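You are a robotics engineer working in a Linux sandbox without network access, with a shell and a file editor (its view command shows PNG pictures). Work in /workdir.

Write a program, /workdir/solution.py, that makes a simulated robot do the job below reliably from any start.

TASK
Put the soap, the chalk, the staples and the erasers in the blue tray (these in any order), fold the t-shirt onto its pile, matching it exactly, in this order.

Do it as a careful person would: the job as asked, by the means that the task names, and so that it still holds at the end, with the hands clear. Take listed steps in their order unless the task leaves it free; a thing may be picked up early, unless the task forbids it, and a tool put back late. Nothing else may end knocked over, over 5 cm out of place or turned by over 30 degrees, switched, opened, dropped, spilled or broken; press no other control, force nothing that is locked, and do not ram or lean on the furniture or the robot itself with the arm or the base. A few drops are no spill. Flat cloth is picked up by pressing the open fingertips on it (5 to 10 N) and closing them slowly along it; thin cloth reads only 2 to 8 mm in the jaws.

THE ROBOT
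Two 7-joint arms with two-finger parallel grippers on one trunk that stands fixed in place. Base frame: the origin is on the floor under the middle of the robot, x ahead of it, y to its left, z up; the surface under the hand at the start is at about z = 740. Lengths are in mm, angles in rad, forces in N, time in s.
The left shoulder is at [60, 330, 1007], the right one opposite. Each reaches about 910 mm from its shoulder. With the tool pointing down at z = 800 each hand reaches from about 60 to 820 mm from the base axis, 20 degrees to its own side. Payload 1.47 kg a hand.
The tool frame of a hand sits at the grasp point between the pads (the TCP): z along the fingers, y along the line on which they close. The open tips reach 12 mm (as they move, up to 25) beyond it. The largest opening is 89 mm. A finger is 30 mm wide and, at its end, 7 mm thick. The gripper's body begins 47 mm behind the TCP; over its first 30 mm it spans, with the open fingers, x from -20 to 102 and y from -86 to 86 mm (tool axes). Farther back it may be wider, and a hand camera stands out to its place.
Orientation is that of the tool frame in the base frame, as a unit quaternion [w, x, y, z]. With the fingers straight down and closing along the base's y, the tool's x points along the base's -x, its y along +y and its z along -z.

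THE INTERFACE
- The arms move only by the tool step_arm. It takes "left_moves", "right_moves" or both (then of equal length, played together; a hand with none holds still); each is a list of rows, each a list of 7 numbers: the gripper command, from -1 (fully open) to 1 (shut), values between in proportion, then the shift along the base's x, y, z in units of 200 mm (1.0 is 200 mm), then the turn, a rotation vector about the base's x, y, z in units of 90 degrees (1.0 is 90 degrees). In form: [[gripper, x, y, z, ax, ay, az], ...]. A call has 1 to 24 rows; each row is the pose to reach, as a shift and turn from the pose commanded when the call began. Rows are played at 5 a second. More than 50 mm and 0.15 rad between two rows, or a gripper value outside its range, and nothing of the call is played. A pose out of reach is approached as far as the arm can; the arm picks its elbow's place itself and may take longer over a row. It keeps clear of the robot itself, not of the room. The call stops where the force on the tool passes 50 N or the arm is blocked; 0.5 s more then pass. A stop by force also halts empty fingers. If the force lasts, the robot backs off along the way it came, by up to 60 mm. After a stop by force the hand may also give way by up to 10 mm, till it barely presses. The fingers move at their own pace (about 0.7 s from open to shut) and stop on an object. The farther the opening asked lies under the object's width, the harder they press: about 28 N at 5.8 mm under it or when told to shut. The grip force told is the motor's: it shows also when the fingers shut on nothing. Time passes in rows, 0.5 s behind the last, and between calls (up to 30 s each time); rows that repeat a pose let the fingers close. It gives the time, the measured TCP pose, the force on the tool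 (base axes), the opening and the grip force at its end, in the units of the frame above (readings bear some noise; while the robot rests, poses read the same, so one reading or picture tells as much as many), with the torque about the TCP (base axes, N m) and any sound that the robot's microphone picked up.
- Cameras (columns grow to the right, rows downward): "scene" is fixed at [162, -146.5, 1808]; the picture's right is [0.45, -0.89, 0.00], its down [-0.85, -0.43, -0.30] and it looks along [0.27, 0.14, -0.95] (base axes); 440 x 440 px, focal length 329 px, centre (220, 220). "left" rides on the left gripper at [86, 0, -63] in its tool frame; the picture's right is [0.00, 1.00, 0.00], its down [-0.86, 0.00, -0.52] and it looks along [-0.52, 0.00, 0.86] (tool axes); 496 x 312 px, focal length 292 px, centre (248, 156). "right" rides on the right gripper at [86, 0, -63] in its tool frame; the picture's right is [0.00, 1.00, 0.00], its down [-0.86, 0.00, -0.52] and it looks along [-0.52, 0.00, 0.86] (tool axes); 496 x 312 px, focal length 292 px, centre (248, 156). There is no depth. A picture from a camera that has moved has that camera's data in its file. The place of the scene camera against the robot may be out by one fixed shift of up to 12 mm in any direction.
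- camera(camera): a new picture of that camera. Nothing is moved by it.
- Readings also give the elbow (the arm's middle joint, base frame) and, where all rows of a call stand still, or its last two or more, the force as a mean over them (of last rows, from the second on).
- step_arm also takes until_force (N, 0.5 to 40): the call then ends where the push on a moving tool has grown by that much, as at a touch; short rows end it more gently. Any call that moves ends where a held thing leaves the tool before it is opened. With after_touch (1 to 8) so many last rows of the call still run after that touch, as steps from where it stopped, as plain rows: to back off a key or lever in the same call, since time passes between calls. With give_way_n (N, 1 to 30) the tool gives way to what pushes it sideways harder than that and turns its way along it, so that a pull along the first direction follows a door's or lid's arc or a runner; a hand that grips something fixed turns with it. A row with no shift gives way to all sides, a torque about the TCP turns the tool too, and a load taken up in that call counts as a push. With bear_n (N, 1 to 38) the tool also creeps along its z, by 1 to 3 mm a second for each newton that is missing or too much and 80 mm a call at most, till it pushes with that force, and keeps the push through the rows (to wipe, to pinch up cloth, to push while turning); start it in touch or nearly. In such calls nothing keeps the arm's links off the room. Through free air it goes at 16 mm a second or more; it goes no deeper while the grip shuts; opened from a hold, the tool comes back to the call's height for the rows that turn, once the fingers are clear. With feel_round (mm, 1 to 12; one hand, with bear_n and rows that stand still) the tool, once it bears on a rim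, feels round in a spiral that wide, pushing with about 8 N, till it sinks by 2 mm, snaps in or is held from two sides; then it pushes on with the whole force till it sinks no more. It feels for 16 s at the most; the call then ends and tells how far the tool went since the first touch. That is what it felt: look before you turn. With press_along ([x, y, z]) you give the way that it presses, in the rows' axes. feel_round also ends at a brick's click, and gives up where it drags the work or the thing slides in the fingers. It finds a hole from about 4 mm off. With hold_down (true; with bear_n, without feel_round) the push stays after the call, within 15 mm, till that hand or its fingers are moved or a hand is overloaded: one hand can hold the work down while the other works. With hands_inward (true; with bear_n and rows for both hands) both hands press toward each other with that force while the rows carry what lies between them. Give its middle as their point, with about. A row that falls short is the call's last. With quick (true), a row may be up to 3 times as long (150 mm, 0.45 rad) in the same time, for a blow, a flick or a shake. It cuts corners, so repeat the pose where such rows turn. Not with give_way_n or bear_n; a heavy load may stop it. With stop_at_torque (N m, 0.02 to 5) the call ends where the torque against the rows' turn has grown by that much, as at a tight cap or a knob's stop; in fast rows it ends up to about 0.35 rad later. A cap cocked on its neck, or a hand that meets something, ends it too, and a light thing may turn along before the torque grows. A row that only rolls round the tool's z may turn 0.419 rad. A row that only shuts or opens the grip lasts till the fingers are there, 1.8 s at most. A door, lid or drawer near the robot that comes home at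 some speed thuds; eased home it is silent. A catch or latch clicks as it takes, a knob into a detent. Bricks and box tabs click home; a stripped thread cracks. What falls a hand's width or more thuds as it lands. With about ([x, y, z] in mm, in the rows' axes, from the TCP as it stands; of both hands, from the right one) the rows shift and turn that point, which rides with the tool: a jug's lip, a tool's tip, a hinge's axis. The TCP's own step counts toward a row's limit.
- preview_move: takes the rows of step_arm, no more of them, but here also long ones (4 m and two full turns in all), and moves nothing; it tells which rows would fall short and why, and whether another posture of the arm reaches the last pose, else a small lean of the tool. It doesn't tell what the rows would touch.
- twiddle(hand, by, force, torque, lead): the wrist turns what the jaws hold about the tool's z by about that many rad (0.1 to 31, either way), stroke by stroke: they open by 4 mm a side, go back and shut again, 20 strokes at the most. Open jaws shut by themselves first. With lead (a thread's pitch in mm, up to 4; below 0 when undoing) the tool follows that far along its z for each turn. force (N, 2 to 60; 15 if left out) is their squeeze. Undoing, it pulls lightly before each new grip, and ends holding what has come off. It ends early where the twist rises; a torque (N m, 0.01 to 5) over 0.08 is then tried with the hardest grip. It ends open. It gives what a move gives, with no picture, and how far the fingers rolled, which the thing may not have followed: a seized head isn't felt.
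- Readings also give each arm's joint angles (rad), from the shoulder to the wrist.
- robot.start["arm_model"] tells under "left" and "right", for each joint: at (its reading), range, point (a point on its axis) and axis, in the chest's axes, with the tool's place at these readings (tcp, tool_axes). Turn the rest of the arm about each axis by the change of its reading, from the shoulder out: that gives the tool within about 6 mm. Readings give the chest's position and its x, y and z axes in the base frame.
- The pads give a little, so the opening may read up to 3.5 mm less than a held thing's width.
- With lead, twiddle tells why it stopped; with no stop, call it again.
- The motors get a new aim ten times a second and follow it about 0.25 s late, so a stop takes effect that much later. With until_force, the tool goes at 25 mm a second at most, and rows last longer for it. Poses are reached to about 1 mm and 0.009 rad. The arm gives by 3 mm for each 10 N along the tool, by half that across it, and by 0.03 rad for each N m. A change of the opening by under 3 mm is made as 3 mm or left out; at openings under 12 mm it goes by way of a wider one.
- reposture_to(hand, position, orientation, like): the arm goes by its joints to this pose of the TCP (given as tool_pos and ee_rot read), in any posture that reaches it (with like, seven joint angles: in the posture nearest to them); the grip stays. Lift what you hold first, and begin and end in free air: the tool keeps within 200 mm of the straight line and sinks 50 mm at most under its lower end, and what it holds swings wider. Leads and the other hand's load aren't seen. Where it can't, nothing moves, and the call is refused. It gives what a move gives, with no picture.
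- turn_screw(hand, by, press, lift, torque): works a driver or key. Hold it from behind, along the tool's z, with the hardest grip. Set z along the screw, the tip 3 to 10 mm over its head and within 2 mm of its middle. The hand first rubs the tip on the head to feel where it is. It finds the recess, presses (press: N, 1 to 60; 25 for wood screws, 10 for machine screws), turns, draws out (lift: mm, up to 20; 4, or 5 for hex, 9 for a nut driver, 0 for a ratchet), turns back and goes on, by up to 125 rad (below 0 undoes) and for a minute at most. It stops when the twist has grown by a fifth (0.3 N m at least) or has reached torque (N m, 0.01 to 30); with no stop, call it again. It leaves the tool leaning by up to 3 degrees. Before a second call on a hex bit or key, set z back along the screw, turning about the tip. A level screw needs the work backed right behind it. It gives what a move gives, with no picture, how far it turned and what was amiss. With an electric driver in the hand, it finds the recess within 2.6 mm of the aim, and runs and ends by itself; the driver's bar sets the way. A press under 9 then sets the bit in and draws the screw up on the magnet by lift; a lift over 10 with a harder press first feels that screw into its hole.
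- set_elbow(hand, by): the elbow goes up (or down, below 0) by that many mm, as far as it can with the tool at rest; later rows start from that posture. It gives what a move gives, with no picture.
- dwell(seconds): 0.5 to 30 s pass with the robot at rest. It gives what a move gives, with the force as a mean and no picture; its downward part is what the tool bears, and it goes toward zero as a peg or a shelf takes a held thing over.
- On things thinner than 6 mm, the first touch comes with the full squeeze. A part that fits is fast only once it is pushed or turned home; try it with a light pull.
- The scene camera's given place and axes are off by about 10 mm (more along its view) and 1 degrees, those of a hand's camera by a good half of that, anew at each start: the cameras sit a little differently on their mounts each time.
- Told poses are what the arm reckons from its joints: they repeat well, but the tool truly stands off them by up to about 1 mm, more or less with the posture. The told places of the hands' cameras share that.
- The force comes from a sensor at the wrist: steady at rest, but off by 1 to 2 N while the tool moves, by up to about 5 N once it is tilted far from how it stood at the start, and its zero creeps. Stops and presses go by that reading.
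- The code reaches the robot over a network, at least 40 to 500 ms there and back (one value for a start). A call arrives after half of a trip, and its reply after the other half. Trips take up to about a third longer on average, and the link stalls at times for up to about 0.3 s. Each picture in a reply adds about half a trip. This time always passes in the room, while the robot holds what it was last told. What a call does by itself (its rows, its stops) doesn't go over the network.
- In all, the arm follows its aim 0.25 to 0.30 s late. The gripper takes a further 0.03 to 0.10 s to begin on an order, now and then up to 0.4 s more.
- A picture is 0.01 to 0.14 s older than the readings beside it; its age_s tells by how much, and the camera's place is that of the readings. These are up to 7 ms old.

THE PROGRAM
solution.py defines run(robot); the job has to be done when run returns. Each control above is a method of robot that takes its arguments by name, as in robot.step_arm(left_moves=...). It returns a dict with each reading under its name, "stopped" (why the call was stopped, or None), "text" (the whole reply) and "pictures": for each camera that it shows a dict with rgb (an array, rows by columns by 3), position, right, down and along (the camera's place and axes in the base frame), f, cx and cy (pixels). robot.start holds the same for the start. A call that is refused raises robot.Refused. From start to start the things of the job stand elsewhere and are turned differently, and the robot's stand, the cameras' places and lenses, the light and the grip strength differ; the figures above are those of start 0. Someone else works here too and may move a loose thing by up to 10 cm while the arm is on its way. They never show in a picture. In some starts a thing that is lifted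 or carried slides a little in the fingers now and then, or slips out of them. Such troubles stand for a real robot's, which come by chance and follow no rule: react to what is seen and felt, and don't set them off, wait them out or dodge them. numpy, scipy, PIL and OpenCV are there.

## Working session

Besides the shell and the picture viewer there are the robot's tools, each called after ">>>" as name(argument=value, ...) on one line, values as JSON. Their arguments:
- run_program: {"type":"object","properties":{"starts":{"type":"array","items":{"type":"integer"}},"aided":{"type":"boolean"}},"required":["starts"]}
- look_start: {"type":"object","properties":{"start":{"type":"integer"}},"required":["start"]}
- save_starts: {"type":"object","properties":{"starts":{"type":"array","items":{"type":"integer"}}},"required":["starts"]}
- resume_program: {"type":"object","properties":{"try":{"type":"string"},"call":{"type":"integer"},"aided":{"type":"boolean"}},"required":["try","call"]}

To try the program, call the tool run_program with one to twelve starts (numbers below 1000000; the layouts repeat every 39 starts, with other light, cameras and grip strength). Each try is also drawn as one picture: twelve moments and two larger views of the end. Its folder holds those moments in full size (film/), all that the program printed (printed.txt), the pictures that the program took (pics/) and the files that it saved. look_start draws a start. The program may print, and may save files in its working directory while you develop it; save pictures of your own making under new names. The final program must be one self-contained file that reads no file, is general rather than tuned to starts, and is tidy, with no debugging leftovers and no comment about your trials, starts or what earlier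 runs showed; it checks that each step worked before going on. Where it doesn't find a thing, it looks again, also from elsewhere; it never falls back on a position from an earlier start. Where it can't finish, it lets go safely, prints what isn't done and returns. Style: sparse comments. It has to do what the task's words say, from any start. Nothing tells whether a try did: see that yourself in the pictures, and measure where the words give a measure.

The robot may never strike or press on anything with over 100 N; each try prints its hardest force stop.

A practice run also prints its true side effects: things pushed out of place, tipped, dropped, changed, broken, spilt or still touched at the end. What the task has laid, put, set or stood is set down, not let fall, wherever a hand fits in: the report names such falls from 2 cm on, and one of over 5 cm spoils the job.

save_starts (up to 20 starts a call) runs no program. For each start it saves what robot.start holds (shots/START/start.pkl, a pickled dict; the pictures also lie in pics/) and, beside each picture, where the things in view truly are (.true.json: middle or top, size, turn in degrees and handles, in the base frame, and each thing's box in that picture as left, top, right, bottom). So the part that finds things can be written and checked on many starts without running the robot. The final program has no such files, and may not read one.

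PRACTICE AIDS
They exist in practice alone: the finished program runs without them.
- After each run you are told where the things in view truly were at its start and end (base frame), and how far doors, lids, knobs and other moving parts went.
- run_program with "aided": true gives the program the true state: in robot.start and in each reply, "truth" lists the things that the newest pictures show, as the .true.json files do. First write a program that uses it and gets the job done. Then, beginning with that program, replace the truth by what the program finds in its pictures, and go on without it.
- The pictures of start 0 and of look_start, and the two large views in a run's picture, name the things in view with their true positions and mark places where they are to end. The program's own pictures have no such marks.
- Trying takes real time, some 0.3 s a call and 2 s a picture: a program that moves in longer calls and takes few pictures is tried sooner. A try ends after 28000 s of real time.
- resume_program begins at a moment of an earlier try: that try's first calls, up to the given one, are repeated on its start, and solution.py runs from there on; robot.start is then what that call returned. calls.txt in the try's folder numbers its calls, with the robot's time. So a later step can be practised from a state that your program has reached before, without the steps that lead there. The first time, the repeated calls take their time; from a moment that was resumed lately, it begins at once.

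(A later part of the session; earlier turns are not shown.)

>>> run_program(starts=[12,13,15,36,21,37,17,35,4,25,14,29], aided=true)

```text
start 12: the program ran to its end; ended at 495 s after 209 calls; force stops 0; side effects: none; picture: runs/020_start12/film.png
truly, at the start (base frame, mm): soap middle [312.0, 317.0, 754.0], turned -107.0 degrees; soft tray top [433.0, -172.0, 744.0], turned -91.0 degrees; chalk middle [296.0, 185.0, 752.0], turned -76.0 degrees; staples middle [357.0, 70.0, 753.0], turned -93.0 degrees; erasers middle [361.0, -30.0, 755.0], turned -89.0 degrees; teal t-shirt middle [547.0, 154.0, 772.0], its own corners (two of the hem, then the upper outer ends) [[626.0, 159.0, 741.0], [554.0, 150.0, 741.0], [498.0, 252.0, 741.0], [602.0, 77.0, 741.0]], the middle of its top edge [463.0, 176.0, 745.0], 20% lying open; blue tray middle [433.0, -172.0, 755.0], turned -91.0 degrees; soft goods tote middle [662.0, -390.0, 785.0], turned -90.0 degrees
truly, at the end (base frame, mm): soap middle [342.0, -163.0, 758.0], turned -91.0 degrees; soft tray top [434.0, -172.0, 744.0], turned -91.0 degrees; chalk middle [421.0, -170.0, 756.0], turned -91.0 degrees; staples middle [477.0, -172.0, 757.0], turned -91.0 degrees; erasers middle [529.0, -171.0, 759.0], turned -91.0 degrees; teal t-shirt middle [443.0, 499.0, 801.0], its own corners (two of the hem, then the upper outer ends) [[495.0, 475.0, 800.0], [503.0, 426.0, 800.0], [480.0, 512.0, 802.0], [466.0, 456.0, 791.0]], the middle of its top edge [565.0, 519.0, 791.0], 29% lying open; folded teal t-shirt middle [463.0, 502.0, 779.0], turned -86.0 degrees; folded teal t-shirt middle [475.0, 508.0, 758.0], turned -89.0 degrees; pile board middle [459.0, 506.0, 744.0], turned -87.0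 degrees; blue tray middle [434.0, -172.0, 755.0], turned -91.0 degrees; soft goods tote middle [662.0, -390.0, 785.0], turned -90.0 degrees

start 13: the program ran to its end; ended at 456 s after 197 calls; force stops 0; side effects: none; picture: runs/020_start13/film.png
truly, at the start (base frame, mm): soap middle [328.0, 471.0, 754.0], turned -106.0 degrees; soft tray top [478.0, -30.0, 744.0], turned -91.0 degrees; chalk middle [362.0, 358.0, 752.0], turned -67.0 degrees; staples middle [291.0, 216.0, 753.0], turned -71.0 degrees; erasers middle [312.0, 107.0, 755.0], turned -94.0 degrees; teal t-shirt middle [547.0, 304.0, 772.0], its own corners (two of the hem, then the upper outer ends) [[626.0, 308.0, 741.0], [554.0, 299.0, 741.0], [498.0, 402.0, 741.0], [602.0, 227.0, 741.0]], the middle of its top edge [463.0, 326.0, 745.0], 20% lying open; blue tray middle [478.0, -30.0, 755.0], turned -91.0 degrees; soft goods tote middle [662.0, -240.0, 785.0], turned -90.0 degrees
truly, at the end (base frame, mm): soap middle [448.0, -28.0, 758.0], turned -91.0 degrees; soft tray top [477.0, -30.0, 744.0], turned -91.0 degrees; chalk middle [382.0, -28.0, 756.0], turned -91.0 degrees; staples middle [511.0, -31.0, 757.0], turned -92.0 degrees; erasers middle [572.0, -33.0, 759.0], turned -92.0 degrees; teal t-shirt middle [433.0, 661.0, 800.0], its own corners (two of the hem, then the upper outer ends) [[508.0, 650.0, 791.0], [497.0, 591.0, 802.0], [463.0, 668.0, 799.0], [450.0, 621.0, 791.0]], the middle of its top edge [552.0, 661.0, 791.0], 30% lying open; folded teal t-shirt middle [447.0, 658.0, 779.0], turned -94.0 degrees; folded teal t-shirt middle [456.0, 657.0, 758.0], turned -97.0 degrees; pile board middle [443.0, 663.0, 744.0], turned -96.0 degrees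; soft goods tote middle [662.0, -240.0, 785.0], turned -90.0 degrees; blue tray middle [477.0, -30.0, 755.0], turned -91.0 degrees; yellow hose plug middle [544.0, 842.0, 754.0], turned -179.0 degrees; yellow hose plug middle [582.0, 842.0, 754.0], turned -178.0 degrees

start 15: the program ran to its end; ended at 492 s after 204 calls; force stops 0; side effects: none; picture: runs/020_start15/film.png
truly, at the start (base frame, mm): soap middle [248.0, 324.0, 754.0], turned -82.0 degrees; soft tray top [418.0, -173.0, 744.0], turned -87.0 degrees; chalk middle [302.0, 219.0, 752.0], turned -106.0 degrees; staples middle [262.0, 105.0, 753.0], turned -121.0 degrees; erasers middle [253.0, -32.0, 755.0], turned -75.0 degrees; teal t-shirt middle [497.0, 154.0, 772.0], its own corners (two of the hem, then the upper outer ends) [[576.0, 159.0, 741.0], [504.0, 150.0, 741.0], [448.0, 252.0, 741.0], [552.0, 77.0, 741.0]], the middle of its top edge [413.0, 176.0, 745.0], 20% lying open; soft goods tote middle [625.0, -393.0, 785.0], turned -90.0 degrees; blue tray middle [418.0, -173.0, 755.0], turned -87.0 degrees
truly, at the end (base frame, mm): soap middle [336.0, -180.0, 758.0], turned -87.0 degrees; soft tray top [420.0, -173.0, 744.0], turned -87.0 degrees; chalk middle [398.0, -175.0, 756.0], turned -87.0 degrees; staples middle [455.0, -172.0, 757.0], turned -87.0 degrees; erasers middle [512.0, -170.0, 759.0], turned -87.0 degrees; teal t-shirt middle [377.0, 510.0, 801.0], its own corners (two of the hem, then the upper outer ends) [[445.0, 505.0, 791.0], [462.0, 453.0, 796.0], [403.0, 516.0, 799.0], [375.0, 478.0, 793.0]], the middle of its top edge [494.0, 504.0, 791.0], 29% lying open; folded teal t-shirt middle [394.0, 507.0, 779.0], turned -91.0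 degrees; folded teal t-shirt middle [403.0, 509.0, 758.0], turned -93.0 degrees; pile board middle [389.0, 512.0, 744.0], turned -93.0 degrees; blue tray middle [420.0, -173.0, 755.0], turned -87.0 degrees; soft goods tote middle [625.0, -393.0, 785.0], turned -90.0 degrees; yellow hose plug middle [494.0, 692.0, 754.0], turned -179.0 degrees; yellow hose plug middle [532.0, 692.0, 754.0], turned -178.0 degrees; red hose plug middle [566.0, 692.0, 754.0], turned 0.0 degrees

start 36: the program ran to its end; ended at 578 s after 223 calls; force stops 0; side effects: none; picture: runs/020_start36/film.png
truly, at the start (base frame, mm): soap middle [357.0, 287.0, 754.0], turned -87.0 degrees; soft tray top [468.0, -225.0, 744.0], turned -88.0 degrees; chalk middle [300.0, 156.0, 752.0], turned -97.0 degrees; staples middle [346.0, 37.0, 753.0], turned -116.0 degrees; erasers middle [303.0, -71.0, 755.0], turned -78.0 degrees; teal t-shirt middle [550.0, 126.0, 775.0], its own corners (two of the hem, then the upper outer ends) [[557.0, 170.0, 741.0], [577.0, 120.0, 742.0], [559.0, 11.0, 741.0], [492.0, 166.0, 741.0]], the middle of its top edge [549.0, 97.0, 796.0], 18% lying open; blue tray middle [468.0, -225.0, 755.0], turned -88.0 degrees; soft goods tote middle [662.0, -440.0, 785.0], turned -90.0 degrees
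truly, at the end (base frame, mm): soap middle [388.0, -231.0, 758.0], turned -87.0 degrees; soft tray top [469.0, -225.0, 744.0], turned -88.0 degrees; chalk middle [450.0, -226.0, 756.0], turned -88.0 degrees; staples middle [507.0, -224.0, 757.0], turned -88.0 degrees; erasers middle [563.0, -221.0, 759.0], turned -88.0 degrees; teal t-shirt middle [489.0, 458.0, 801.0], its own corners (two of the hem, then the upper outer ends) [[546.0, 448.0, 798.0], [553.0, 406.0, 801.0], [532.0, 469.0, 800.0], [515.0, 409.0, 790.0]], the middle of its top edge [609.0, 477.0, 792.0], 31% lying open; folded teal t-shirt middle [496.0, 459.0, 779.0], turned -84.0 degrees; folded teal t-shirt middle [508.0, 467.0, 758.0], turned -87.0 degrees; pile board middle [492.0, 464.0, 744.0], turned -86.0 degrees; blue tray middle [469.0, -225.0, 755.0], turned -88.0 degrees; soft goods tote middle [662.0, -440.0, 785.0], turned -90.0 degrees

start 21: the program ran to its end; ended at 420 s after 194 calls; force stops 0; side effects: none; picture: runs/020_start21/film.png
truly, at the start (base frame, mm): soap middle [392.0, 419.0, 754.0], turned -80.0 degrees; soft tray top [525.0, -87.0, 744.0], turned -88.0 degrees; chalk middle [390.0, 291.0, 752.0], turned -86.0 degrees; staples middle [402.0, 158.0, 753.0], turned -87.0 degrees; erasers middle [413.0, 46.0, 755.0], turned -88.0 degrees; teal t-shirt middle [600.0, 250.0, 775.0], its own corners (two of the hem, then the upper outer ends) [[593.0, 206.0, 741.0], [573.0, 256.0, 742.0], [590.0, 366.0, 741.0], [658.0, 210.0, 741.0]], the middle of its top edge [601.0, 280.0, 796.0], 18% lying open; blue tray middle [525.0, -87.0, 755.0], turned -88.0 degrees; soft goods tote middle [712.0, -290.0, 785.0], turned -90.0 degrees
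truly, at the end (base frame, mm): soap middle [493.0, -88.0, 758.0], turned -89.0 degrees; soft tray top [525.0, -87.0, 744.0], turned -89.0 degrees; chalk middle [430.0, -88.0, 756.0], turned -89.0 degrees; staples middle [566.0, -86.0, 757.0], turned -89.0 degrees; erasers middle [625.0, -82.0, 759.0], turned -88.0 degrees; teal t-shirt middle [523.0, 607.0, 802.0], its own corners (two of the hem, then the upper outer ends) [[602.0, 618.0, 798.0], [583.0, 553.0, 795.0], [553.0, 638.0, 807.0], [551.0, 598.0, 791.0]], the middle of its top edge [637.0, 633.0, 791.0], 29% lying open; folded teal t-shirt middle [529.0, 612.0, 779.0], turned -83.0 degrees; folded teal t-shirt middle [541.0, 621.0, 758.0], turned -86.0 degrees; pile board middle [525.0, 616.0, 744.0], turned -85.0 degrees; blue tray middle [525.0, -87.0, 755.0], turned -89.0 degrees; soft goods tote middle [712.0, -290.0, 785.0], turned -90.0 degrees

start 37: the program ran to its end; ended at 532 s after 221 calls; force stops 0; side effects: none; picture: runs/020_start37/film.png
truly, at the start (base frame, mm): soap middle [256.0, 283.0, 754.0], turned -120.0 degrees; soft tray top [417.0, -222.0, 744.0], turned -88.0 degrees; chalk middle [272.0, 150.0, 752.0], turned -105.0 degrees; staples middle [269.0, 36.0, 753.0], turned -116.0 degrees; erasers middle [248.0, -80.0, 755.0], turned -106.0 degrees; teal t-shirt middle [500.0, 126.0, 775.0], its own corners (two of the hem, then the upper outer ends) [[507.0, 170.0, 741.0], [527.0, 120.0, 742.0], [509.0, 11.0, 741.0], [442.0, 166.0, 741.0]], the middle of its top edge [499.0, 97.0, 796.0], 18% lying open; blue tray middle [417.0, -222.0, 755.0], turned -88.0 degrees; soft goods tote middle [589.0, -437.0, 785.0], turned -90.0 degrees
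truly, at the end (base frame, mm): soap middle [340.0, -232.0, 758.0], turned -87.0 degrees; soft tray top [421.0, -222.0, 744.0], turned -88.0 degrees; chalk middle [402.0, -226.0, 756.0], turned -87.0 degrees; staples middle [457.0, -225.0, 757.0], turned -87.0 degrees; erasers middle [517.0, -220.0, 759.0], turned -87.0 degrees; teal t-shirt middle [414.0, 462.0, 802.0], its own corners (two of the hem, then the upper outer ends) [[486.0, 445.0, 791.0], [476.0, 399.0, 797.0], [446.0, 477.0, 800.0], [446.0, 415.0, 790.0]], the middle of its top edge [528.0, 460.0, 791.0], 29% lying open; folded teal t-shirt middle [420.0, 461.0, 779.0], turned -93.0 degrees; folded teal t-shirt middle [430.0, 461.0, 758.0], turned -95.0 degrees; pile board middle [417.0, 466.0, 744.0], turned -94.0 degrees; blue tray middle [421.0, -222.0, 755.0], turned -88.0 degrees; soft goods tote middle [589.0, -437.0, 785.0], turned -90.0 degrees; yellow hose plug middle [494.0, 642.0, 754.0], turned -179.0 degrees

start 17: the program ran to its end; ended at 454 s after 203 calls; force stops 0; side effects: none; picture: runs/020_start17/film.png
truly, at the start (base frame, mm): soap middle [459.0, 269.0, 754.0], turned -96.0 degrees; soft tray top [605.0, -220.0, 744.0], turned -94.0 degrees; chalk middle [386.0, 124.0, 752.0], turned -96.0 degrees; staples middle [401.0, 13.0, 753.0], turned -65.0 degrees; erasers middle [390.0, -92.0, 755.0], turned -92.0 degrees; teal t-shirt middle [647.0, 104.0, 772.0], its own corners (two of the hem, then the upper outer ends) [[726.0, 109.0, 741.0], [654.0, 100.0, 741.0], [598.0, 202.0, 741.0], [702.0, 27.0, 741.0]], the middle of its top edge [563.0, 126.0, 745.0], 20% lying open; blue tray middle [605.0, -220.0, 755.0], turned -94.0 degrees
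truly, at the end (base frame, mm): soap middle [529.0, -216.0, 758.0], turned -95.0 degrees; soft tray top [609.0, -221.0, 744.0], turned -94.0 degrees; chalk middle [590.0, -220.0, 756.0], turned -95.0 degrees; staples middle [646.0, -222.0, 757.0], turned -94.0 degrees; erasers middle [704.0, -227.0, 759.0], turned -94.0 degrees; teal t-shirt middle [582.0, 454.0, 802.0], its own corners (two of the hem, then the upper outer ends) [[662.0, 455.0, 792.0], [643.0, 425.0, 802.0], [613.0, 464.0, 804.0], [625.0, 417.0, 790.0]], the middle of its top edge [706.0, 450.0, 789.0], 30% lying open; folded teal t-shirt middle [589.0, 453.0, 779.0], turned -91.0 degrees; folded teal t-shirt middle [599.0, 455.0, 758.0], turned -93.0 degrees; pile board middle [585.0, 457.0, 744.0], turned -92.0 degrees; blue tray middle [609.0, -221.0, 755.0], turned -94.0 degrees; yellow hose plug middle [644.0, 642.0, 754.0], turned -179.0 degrees

start 35: the program ran to its end; ended at 853 s after 338 calls; force stops 0; side effects: soft board was pushed out of place; picture: runs/020_start35/film.png
truly, at the start (base frame, mm): soap middle [407.0, 279.0, 754.0], turned -92.0 degrees; soft tray top [592.0, -222.0, 744.0], turned -91.0 degrees; chalk middle [441.0, 146.0, 752.0], turned -81.0 degrees; staples middle [409.0, 40.0, 753.0], turned -107.0 degrees; erasers middle [450.0, -75.0, 755.0], turned -110.0 degrees; teal t-shirt middle [653.0, 122.0, 772.0], its own corners (two of the hem, then the upper outer ends) [[574.0, 118.0, 741.0], [646.0, 127.0, 741.0], [702.0, 24.0, 741.0], [598.0, 199.0, 741.0]], the middle of its top edge [737.0, 100.0, 745.0], 21% lying open; blue tray middle [592.0, -222.0, 755.0], turned -91.0 degrees
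truly, at the end (base frame, mm): soap middle [513.0, -222.0, 758.0], turned -91.0 degrees; soft tray top [596.0, -222.0, 744.0], turned -91.0 degrees; chalk middle [576.0, -221.0, 756.0], turned -91.0 degrees; staples middle [632.0, -224.0, 757.0], turned -91.0 degrees; erasers middle [691.0, -224.0, 759.0], turned -91.0 degrees; teal t-shirt middle [557.0, -24.0, 750.0], its own corners (two of the hem, then the upper outer ends) [[427.0, 36.0, 742.0], [686.0, 41.0, 742.0], [729.0, -40.0, 741.0], [365.0, -2.0, 746.0]], the middle of its top edge [565.0, 93.0, 742.0], 49% lying open; folded teal t-shirt middle [606.0, 363.0, 779.0], turned -65.0 degrees; folded teal t-shirt middle [613.0, 368.0, 758.0], turned -68.0 degrees; pile board middle [601.0, 365.0, 744.0], turned -67.0 degrees; blue tray middle [596.0, -222.0, 755.0], turned -91.0 degrees; yellow hose plug middle [644.0, 642.0, 754.0], turned -179.0 degrees; yellow hose plug middle [682.0, 642.0, 754.0], turned -178.0 degrees
Not done: folding the t-shirt onto its pile (dev cap).
Not done: putting the pile back (dev cap).

start 4: the program ran to its end; ended at 538 s after 240 calls; force stops 0; side effects: none; picture: runs/020_start4/film.png
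truly, at the start (base frame, mm): soap middle [438.0, 266.0, 754.0], turned -75.0 degrees; soft tray top [589.0, -235.0, 744.0], turned -87.0 degrees; chalk middle [431.0, 164.0, 752.0], turned -96.0 degrees; staples middle [407.0, 6.0, 753.0], turned -85.0 degrees; erasers middle [403.0, -89.0, 755.0], turned -67.0 degrees; teal t-shirt middle [650.0, 126.0, 775.0], its own corners (two of the hem, then the upper outer ends) [[657.0, 170.0, 741.0], [677.0, 120.0, 742.0], [659.0, 11.0, 741.0], [592.0, 166.0, 741.0]], the middle of its top edge [649.0, 97.0, 796.0], 18% lying open; blue tray middle [589.0, -235.0, 755.0], turned -87.0 degrees; folded teal t-shirt middle [556.0, 455.0, 779.0], turned -90.0 degrees
truly, at the end (base frame, mm): soap middle [519.0, -241.0, 758.0], turned -87.0 degrees; soft tray top [592.0, -235.0, 744.0], turned -87.0 degrees; chalk middle [575.0, -236.0, 756.0], turned -87.0 degrees; staples middle [627.0, -235.0, 757.0], turned -87.0 degrees; erasers middle [687.0, -230.0, 759.0], turned -88.0 degrees; teal t-shirt middle [558.0, 450.0, 802.0], its own corners (two of the hem, then the upper outer ends) [[622.0, 435.0, 791.0], [620.0, 394.0, 804.0], [591.0, 460.0, 804.0], [582.0, 416.0, 791.0]], the middle of its top edge [676.0, 454.0, 791.0], 28% lying open; folded teal t-shirt middle [567.0, 450.0, 779.0], turned -90.0 degrees; folded teal t-shirt middle [577.0, 453.0, 758.0], turned -93.0 degrees; pile board middle [563.0, 454.0, 744.0], turned -92.0 degrees; blue tray middle [592.0, -235.0, 755.0], turned -87.0 degrees

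start 25: the program ran to its end; ended at 423 s after 198 calls; force stops 0; side effects: none; picture: runs/020_start25/film.png
truly, at the start (base frame, mm): soap middle [328.0, 356.0, 754.0], turned -106.0 degrees; soft tray top [464.0, -172.0, 744.0], turned -87.0 degrees; chalk middle [320.0, 235.0, 752.0], turned -80.0 degrees; staples middle [345.0, 86.0, 753.0], turned -84.0 degrees; erasers middle [301.0, -3.0, 755.0], turned -107.0 degrees; teal t-shirt middle [547.0, 154.0, 772.0], its own corners (two of the hem, then the upper outer ends) [[626.0, 159.0, 741.0], [554.0, 150.0, 741.0], [498.0, 252.0, 741.0], [602.0, 77.0, 741.0]], the middle of its top edge [463.0, 176.0, 745.0], 20% lying open; blue tray middle [464.0, -172.0, 755.0], turned -87.0 degrees; soft goods tote middle [662.0, -390.0, 785.0], turned -90.0 degrees
truly, at the end (base frame, mm): soap middle [370.0, -174.0, 758.0], turned -88.0 degrees; soft tray top [463.0, -171.0, 744.0], turned -87.0 degrees; chalk middle [441.0, -170.0, 756.0], turned -87.0 degrees; staples middle [499.0, -170.0, 757.0], turned -88.0 degrees; erasers middle [557.0, -166.0, 759.0], turned -87.0 degrees; teal t-shirt middle [459.0, 522.0, 801.0], its own corners (two of the hem, then the upper outer ends) [[533.0, 523.0, 791.0], [511.0, 463.0, 808.0], [502.0, 544.0, 802.0], [476.0, 500.0, 791.0]], the middle of its top edge [575.0, 527.0, 791.0], 30% lying open; folded teal t-shirt middle [465.0, 519.0, 779.0], turned -87.0 degrees; folded teal t-shirt middle [476.0, 525.0, 758.0], turned -90.0 degrees; pile board middle [461.0, 524.0, 744.0], turned -89.0 degrees; blue tray middle [463.0, -171.0, 755.0], turned -87.0 degrees; soft goods tote middle [662.0, -390.0, 785.0], turned -90.0 degrees

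start 14: the program ran to its end; ended at 450 s after 210 calls; force stops 0; side effects: none; picture: runs/020_start14/film.png
truly, at the start (base frame, mm): soap middle [252.0, 378.0, 754.0], turned -72.0 degrees; soft tray top [409.0, -121.0, 744.0], turned -86.0 degrees; chalk middle [253.0, 239.0, 752.0], turned -68.0 degrees; staples middle [289.0, 123.0, 753.0], turned -71.0 degrees; erasers middle [313.0, 32.0, 755.0], turned -88.0 degrees; teal t-shirt middle [497.0, 204.0, 772.0], its own corners (two of the hem, then the upper outer ends) [[576.0, 209.0, 741.0], [504.0, 200.0, 741.0], [447.0, 302.0, 741.0], [552.0, 127.0, 741.0]], the middle of its top edge [413.0, 226.0, 745.0], 20% lying open; blue tray middle [409.0, -121.0, 755.0], turned -86.0 degrees; soft goods tote middle [612.0, -340.0, 785.0], turned -90.0 degrees
truly, at the end (base frame, mm): soap middle [314.0, -126.0, 758.0], turned -86.0 degrees; soft tray top [407.0, -121.0, 744.0], turned -86.0 degrees; chalk middle [385.0, -121.0, 756.0], turned -86.0 degrees; staples middle [442.0, -118.0, 757.0], turned -86.0 degrees; erasers middle [501.0, -115.0, 759.0], turned -86.0 degrees; teal t-shirt middle [382.0, 562.0, 801.0], its own corners (two of the hem, then the upper outer ends) [[426.0, 557.0, 791.0], [445.0, 514.0, 801.0], [421.0, 572.0, 798.0], [369.0, 531.0, 790.0]], the middle of its top edge [507.0, 572.0, 791.0], 31% lying open; folded teal t-shirt middle [403.0, 565.0, 779.0], turned -90.0 degrees; folded teal t-shirt middle [413.0, 567.0, 758.0], turned -93.0 degrees; pile board middle [399.0, 569.0, 744.0], turned -91.0 degrees; soft goods tote middle [612.0, -340.0, 785.0], turned -90.0 degrees; blue tray middle [407.0, -121.0, 755.0], turned -86.0 degrees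; yellow hose plug middle [494.0, 742.0, 754.0], turned -179.0 degrees; yellow hose plug middle [532.0, 742.0, 754.0], turned -178.0 degrees; red hose plug middle [566.0, 742.0, 754.0], turned 0.0 degrees

start 29: the program ran to its end; ended at 426 s after 197 calls; force stops 0; side effects: none; picture: runs/020_start29/film.png
truly, at the start (base frame, mm): soap middle [358.0, 428.0, 754.0], turned -112.0 degrees; soft tray top [434.0, -86.0, 744.0], turned -91.0 degrees; chalk middle [316.0, 308.0, 752.0], turned -95.0 degrees; staples middle [345.0, 171.0, 753.0], turned -70.0 degrees; erasers middle [313.0, 73.0, 755.0], turned -66.0 degrees; teal t-shirt middle [553.0, 272.0, 772.0], its own corners (two of the hem, then the upper outer ends) [[474.0, 268.0, 741.0], [546.0, 277.0, 741.0], [602.0, 174.0, 741.0], [498.0, 349.0, 741.0]], the middle of its top edge [637.0, 250.0, 745.0], 21% lying open; blue tray middle [434.0, -86.0, 755.0], turned -91.0 degrees; soft goods tote middle [668.0, -290.0, 785.0], turned -90.0 degrees
truly, at the end (base frame, mm): soap middle [405.0, -84.0, 758.0], turned -90.0 degrees; soft tray top [433.0, -86.0, 744.0], turned -91.0 degrees; chalk middle [338.0, -82.0, 756.0], turned -90.0 degrees; staples middle [474.0, -84.0, 757.0], turned -91.0 degrees; erasers middle [532.0, -84.0, 759.0], turned -90.0 degrees; teal t-shirt middle [474.0, 604.0, 801.0], its own corners (two of the hem, then the upper outer ends) [[543.0, 602.0, 795.0], [543.0, 553.0, 795.0], [508.0, 628.0, 802.0], [488.0, 574.0, 796.0]], the middle of its top edge [593.0, 629.0, 791.0], 29% lying open; folded teal t-shirt middle [490.0, 602.0, 779.0], turned -86.0 degrees; folded teal t-shirt middle [502.0, 608.0, 758.0], turned -89.0 degrees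; pile board middle [486.0, 606.0, 744.0], turned -88.0 degrees; blue tray middle [433.0, -86.0, 755.0], turned -91.0 degrees; soft goods tote middle [668.0, -290.0, 785.0], turned -90.0 degrees; yellow hose plug middle [544.0, 792.0, 754.0], turned -179.0 degrees
```

```bash
cd /workdir; python3 dev/pv.py v/p.png runs/020_start{12,13,15,36,21,37,17,4,25,14,29} $(ls runs/020_start35/*_check.pkl); grep -vE "truth folded|bear|unti" runs/020_start35/log.txt | cut -c1-260 | tail -90
```

```text
020_12/s037_end [(-128, 83, 807), (-115, -80, 809), (82, -91, 796), (102, 90, 797)] (103, 10, 791)  z821 0.29
020_13/s033_end [(-112, -86, 803), (-109, 92, 802), (88, -97, 803), (102, 99, 793)] (105, 10, 791)  z820 0.3
020_15/s036_end [(-116, -79, 812), (-111, 96, 807), (93, -94, 811), (98, 87, 799)] (100, -1, 791)  z820 0.29
020_36/s039_end [(-117, 80, 808), (-94, -92, 790), (102, -92, 811), (111, 91, 786)] (114, 6, 792)  z819 0.31
020_21/s035_end [(-112, -84, 815), (-111, 72, 804), (95, -98, 803), (110, 84, 794)] (110, 8, 791)  z820 0.29
020_37/s037_end [(-105, 63, 827), (-102, -74, 803), (100, -88, 810), (107, 107, 791)] (111, 12, 791)  z833 0.29
020_17/s038_end [(-121, -80, 808), (-103, 69, 816), (102, -95, 802), (114, 96, 791)] (117, -1, 789)  z828 0.3
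020_4/s042_end [(-108, -82, 808), (-100, 89, 806), (102, -89, 807), (108, 89, 790)] (109, 4, 791)  z823 0.28
020_25/s035_end [(-106, -83, 810), (-92, 100, 805), (89, -102, 812), (111, 88, 806)] (110, 2, 791)  z820 0.3
020_14/s036_end [(-117, 97, 798), (-97, -102, 805), (93, 83, 798), (108, -86, 805)] (104, 7, 791)  z823 0.31
020_29/s034_end [(-115, -80, 814), (-115, 92, 801), (78, -93, 807), (106, 91, 799)] (105, 20, 791)  z819 0.29
020_35/s034_check [(-114, -77, 817), (-98, 68, 810), (103, -92, 808), (116, 85, 792)] (114, 2, 788)  z829 0.29
[96|59]    seen [452.44 -76.87] 1.21 (70, 42, 30) 0.8 drag to None
[121|74] erasers -> [ 687.85 -224.16]
[131|80]    seen [412.32  39.06] 1.26 (64, 36, 26) 1.2 drag to None
[154|95] staples -> [ 629.86 -223.22]
[166|102]    seen [443.63 146.23] -1.42 (84, 40, 24) 1.0 drag to None
[193|117] chalk -> [ 573.86 -222.3 ]
[203|123]    seen [410.48 279.54] 1.52 (72, 46, 28) 1.2 drag to None
[234|138] soap -> [ 511.87 -221.29]
[241|143] boxes -> None
[241|143] mount [-2.02  5.   -8.82  0.01 -0.   -0.01] [10.26  3.35  8.18  0.01 -0.02  0.01] edge 340.40349943480993 pile [578.93 447.66] 0.0028573895654341874 tray [ 597.77 -222.44] -0.01803511315721451
[251|148]   truth pile board [578.0, 451.0, 744.0] -90.0
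[251|148] home [578.58 450.8 ] 0.00040278347020794944 pile [578.98 447.94] 0.015402783470207949
[257|152]    collar None hem None area 29036 hills 0
[662|178] long -> True
[880|206] long -> True
[1180|236] diag -> None
[1188|240]    collar 139 hem None area 99400 hills 534
[1450|264] shoulders -> [-0.97  0.25]
[1466|272]    repost left True [-2.119, 0.113, 2.693, 1.613, -0.351, 1.183, 0.628] [0.351, -0.103, 0.175, 1.614, -0.271, 1.166, 0.579]
[1468|272]    collar 703 hem (409, 259) area 128988 hills 546
[1468|272]    Body {'print_width': 93.38, 'skew': -0.04, 'up': array([-0.98,  0.19]), 'drop': 235.46, 'middle': array([576.92, 114.22]), 'sides': array([153.17, 155.87])}
[1718|298]   truth [[345.0, 13.0, 749.0], [391.0, -109.0, 744.0], [712.0, -116.0, 754.0], [722.0, 46.0, 748.0]] 780.0 [554.0, 94.0, 742.0] 0.51
[1721|300]   truth [[345.0, 13.0, 749.0], [391.0, -109.0, 744.0], [712.0, -116.0, 754.0], [722.0, 46.0, 748.0]] 780.0 [554.0, 94.0, 742.0] 0.51
[1725|302]   truth [[345.0, 13.0, 749.0], [391.0, -109.0, 744.0], [712.0, -116.0, 754.0], [722.0, 46.0, 748.0]] 780.0 [554.0, 94.0, 742.0] 0.51
[1725|302]    collar 434 hem None area 75556 hills 510
[1725|302]    Half {'up': array([0.03, 1.  ]), 'fold': array([ 557.54, -123.85]), 'length': 224.11, 'sun': 97.16, 'neck': 10.03, 'sides': array([165.09, 158.99])}
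[1725|302] half -> <<run_path>.Half object at 0x7fea90bbd550>
[1731|306]   truth [[345.0, 13.0, 749.0], [391.0, -109.0, 744.0], [712.0, -116.0, 754.0], [722.0, 46.0, 748.0]] 780.0 [554.0, 94.0, 742.0] 0.51
[1752|319]   push F left 98 [480.4 442.8] 0.0 True
[1759|322]   truth pile board [481.0, 444.0, 744.0] -90.0
[1784|337]   push L left 148 [490.4 290.8] 0.8 True
[1791|342]   truth pile board [495.0, 285.0, 744.0] -51.0
[1791|342] shove -> None
[1802|348]    collar 435 hem None area 75640 hills 487
[1802|348]    Half {'up': array([0.03, 1.  ]), 'fold': array([ 558.08, -123.71]), 'length': 223.85, 'sun': 97.11, 'neck': 9.92, 'sides': array([165.24, 158.91])}
[2296|386] stack -> True
[2305|393]    repost right True [-2.218, 0.799, 2.445, 2.393, -0.51, 1.335, 0.274] [-0.379, -0.595, 0.29, 2.414, 0.208, 1.213, -0.391]
[2307|393]   truth [[382.0, 271.0, 810.0], [465.0, 151.0, 817.0], [639.0, 282.0, 808.0], [533.0, 424.0, 792.0]] 829.0 [586.0, 360.0, 788.0] 0.29
[2307|393]   truth pile board [495.0, 285.0, 744.0] -51.0
[2307|393] check -> 1.0565461007392152
[2613|422] long -> True
[2613|422] clear -> None
[2633|434]   push N left 121 [602.65 342.13] 0.31 True
[2642|441]    repost left True [0.885, 0.574, -1.621, 1.33, -2.251, -1.347, 2.539] [-0.307, -0.326, 0.236, 2.047, 0.136, 0.871, -0.115]
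[2643|441]   truth pile board [605.0, 345.0, 744.0] -70.0
[2658|453]   push R left 105 [586.58 446.8 ] 0.0 True
[2662|457]   truth pile board [586.0, 447.0, 744.0] -90.0
[2662|457] shove -> None
[2667|460]    collar None hem None area 35252 hills 539
[2853|486] long -> True
[2860|492]    repost left True [-1.304, 0.284, 2.072, 1.614, -0.634, 1.278, 0.803] [0.398, -0.105, 0.134, 1.618, -0.283, 1.164, 0.586]
[2988|514] long -> True
[3171|543] diag -> None
[3178|547]    collar 672 hem None area 93032 hills 0
[3192|557]    repost right True [-1.272, -0.506, 1.88, 1.902, 0.536, 1.141, 1.831] [0.988, 0.218, -0.223, 1.967, 0.058, 0.963, 2.162]
[3331|578] shoulders -> [-0.97  0.25]
[3340|584]    collar 692 hem (407, 265) area 124880 hills 505
[3340|584]    Body {'print_width': 89.29, 'skew': -0.01, 'up': array([-0.96,  0.27]), 'drop': 230.46, 'middle': array([572.63,  94.79]), 'sides': array([143.94, 147.56])}
[3447|608]   truth [[379.0, 48.0, 749.0], [400.0, -115.0, 753.0], [706.0, -114.0, 754.0], [723.0, 48.0, 742.0]] 775.0 [544.0, 100.0, 742.0] 0.5
[3447|608]    collar 426 hem None area 73400 hills 547
[3447|608]    Half {'up': array([0.03, 1.  ]), 'fold': array([ 546.55, -117.85]), 'length': 226.04, 'sun': 100.22, 'neck': 10.83, 'sides': array([146.  , 162.22])}
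[3447|608] half -> <<run_path>.Half object at 0x7fea91879f90>
[3450|611]   truth [[379.0, 48.0, 749.0], [400.0, -115.0, 753.0], [706.0, -114.0, 754.0], [723.0, 48.0, 742.0]] 775.0 [544.0, 100.0, 742.0] 0.5
[3454|613]   truth [[379.0, 48.0, 749.0], [400.0, -115.0, 753.0], [706.0, -114.0, 754.0], [723.0, 48.0, 742.0]] 775.0 [544.0, 100.0, 742.0] 0.5
[3454|613]    collar 423 hem None area 72960 hills 525
[3615|637] shoulders -> [-0.97  0.25]
[3619|640]    collar None hem None area 76712 hills 283
[3619|640]    Body {'print_width': 92.97, 'skew': 0.07, 'up': array([-0.96,  0.29]), 'drop': 93.96, 'middle': array([513.9 , 104.35]), 'sides': array([168.12, 190.31])}
[3779|666] long -> True
[3941|692] long -> True
[4125|725] diag -> None
[4129|728]    collar 677 hem None area 98964 hills 521
[4317|758] shoulders -> [-0.97  0.25]
[4334|766]    collar 708 hem (399, 257) area 127868 hills 512
[4334|766]    Body {'print_width': 89.44, 'skew': -0.07, 'up': array([-0.98,  0.21]), 'drop': 237.33, 'middle': array([571.35,  79.24]), 'sides': array([145.25, 150.45])}
[4545|795]   truth [[370.0, 27.0, 752.0], [402.0, -118.0, 758.0], [708.0, -111.0, 767.0], [731.0, 41.0, 748.0]] 779.0 [565.0, 93.0, 742.0] 0.49
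[4549|797]   truth [[370.0, 27.0, 752.0], [402.0, -118.0, 758.0], [708.0, -111.0, 767.0], [731.0, 41.0, 748.0]] 779.0 [565.0, 93.0, 742.0] 0.49
[4552|799]   truth [[370.0, 27.0, 752.0], [402.0, -118.0, 758.0], [708.0, -111.0, 767.0], [731.0, 41.0, 748.0]] 779.0 [565.0, 93.0, 742.0] 0.49
[4553|799]    collar 403 hem None area 72032 hills 520
[4553|799]    Half {'up': array([-0.02,  1.  ]), 'fold': array([ 562.42, -120.57]), 'length': 218.62, 'sun': 100.9, 'neck': -8.97, 'sides': array([159.95, 148.21])}
[4553|799] half -> <<run_path>.Half object at 0x7fea90ca4b00>
[4559|802]   truth [[370.0, 27.0, 752.0], [402.0, -118.0, 758.0], [708.0, -111.0, 767.0], [731.0, 41.0, 748.0]] 779.0 [565.0, 93.0, 742.0] 0.49
[4581|815]   push F left 107 [480.4 442.8] 0.0 True
[4587|818]   truth pile board [481.0, 444.0, 744.0] -90.0
[4612|832]   push L left 158 [490.4 280.8] 0.8 True
[4645|849]   push N left 137 [603.63 355.82] 0.38 True
```

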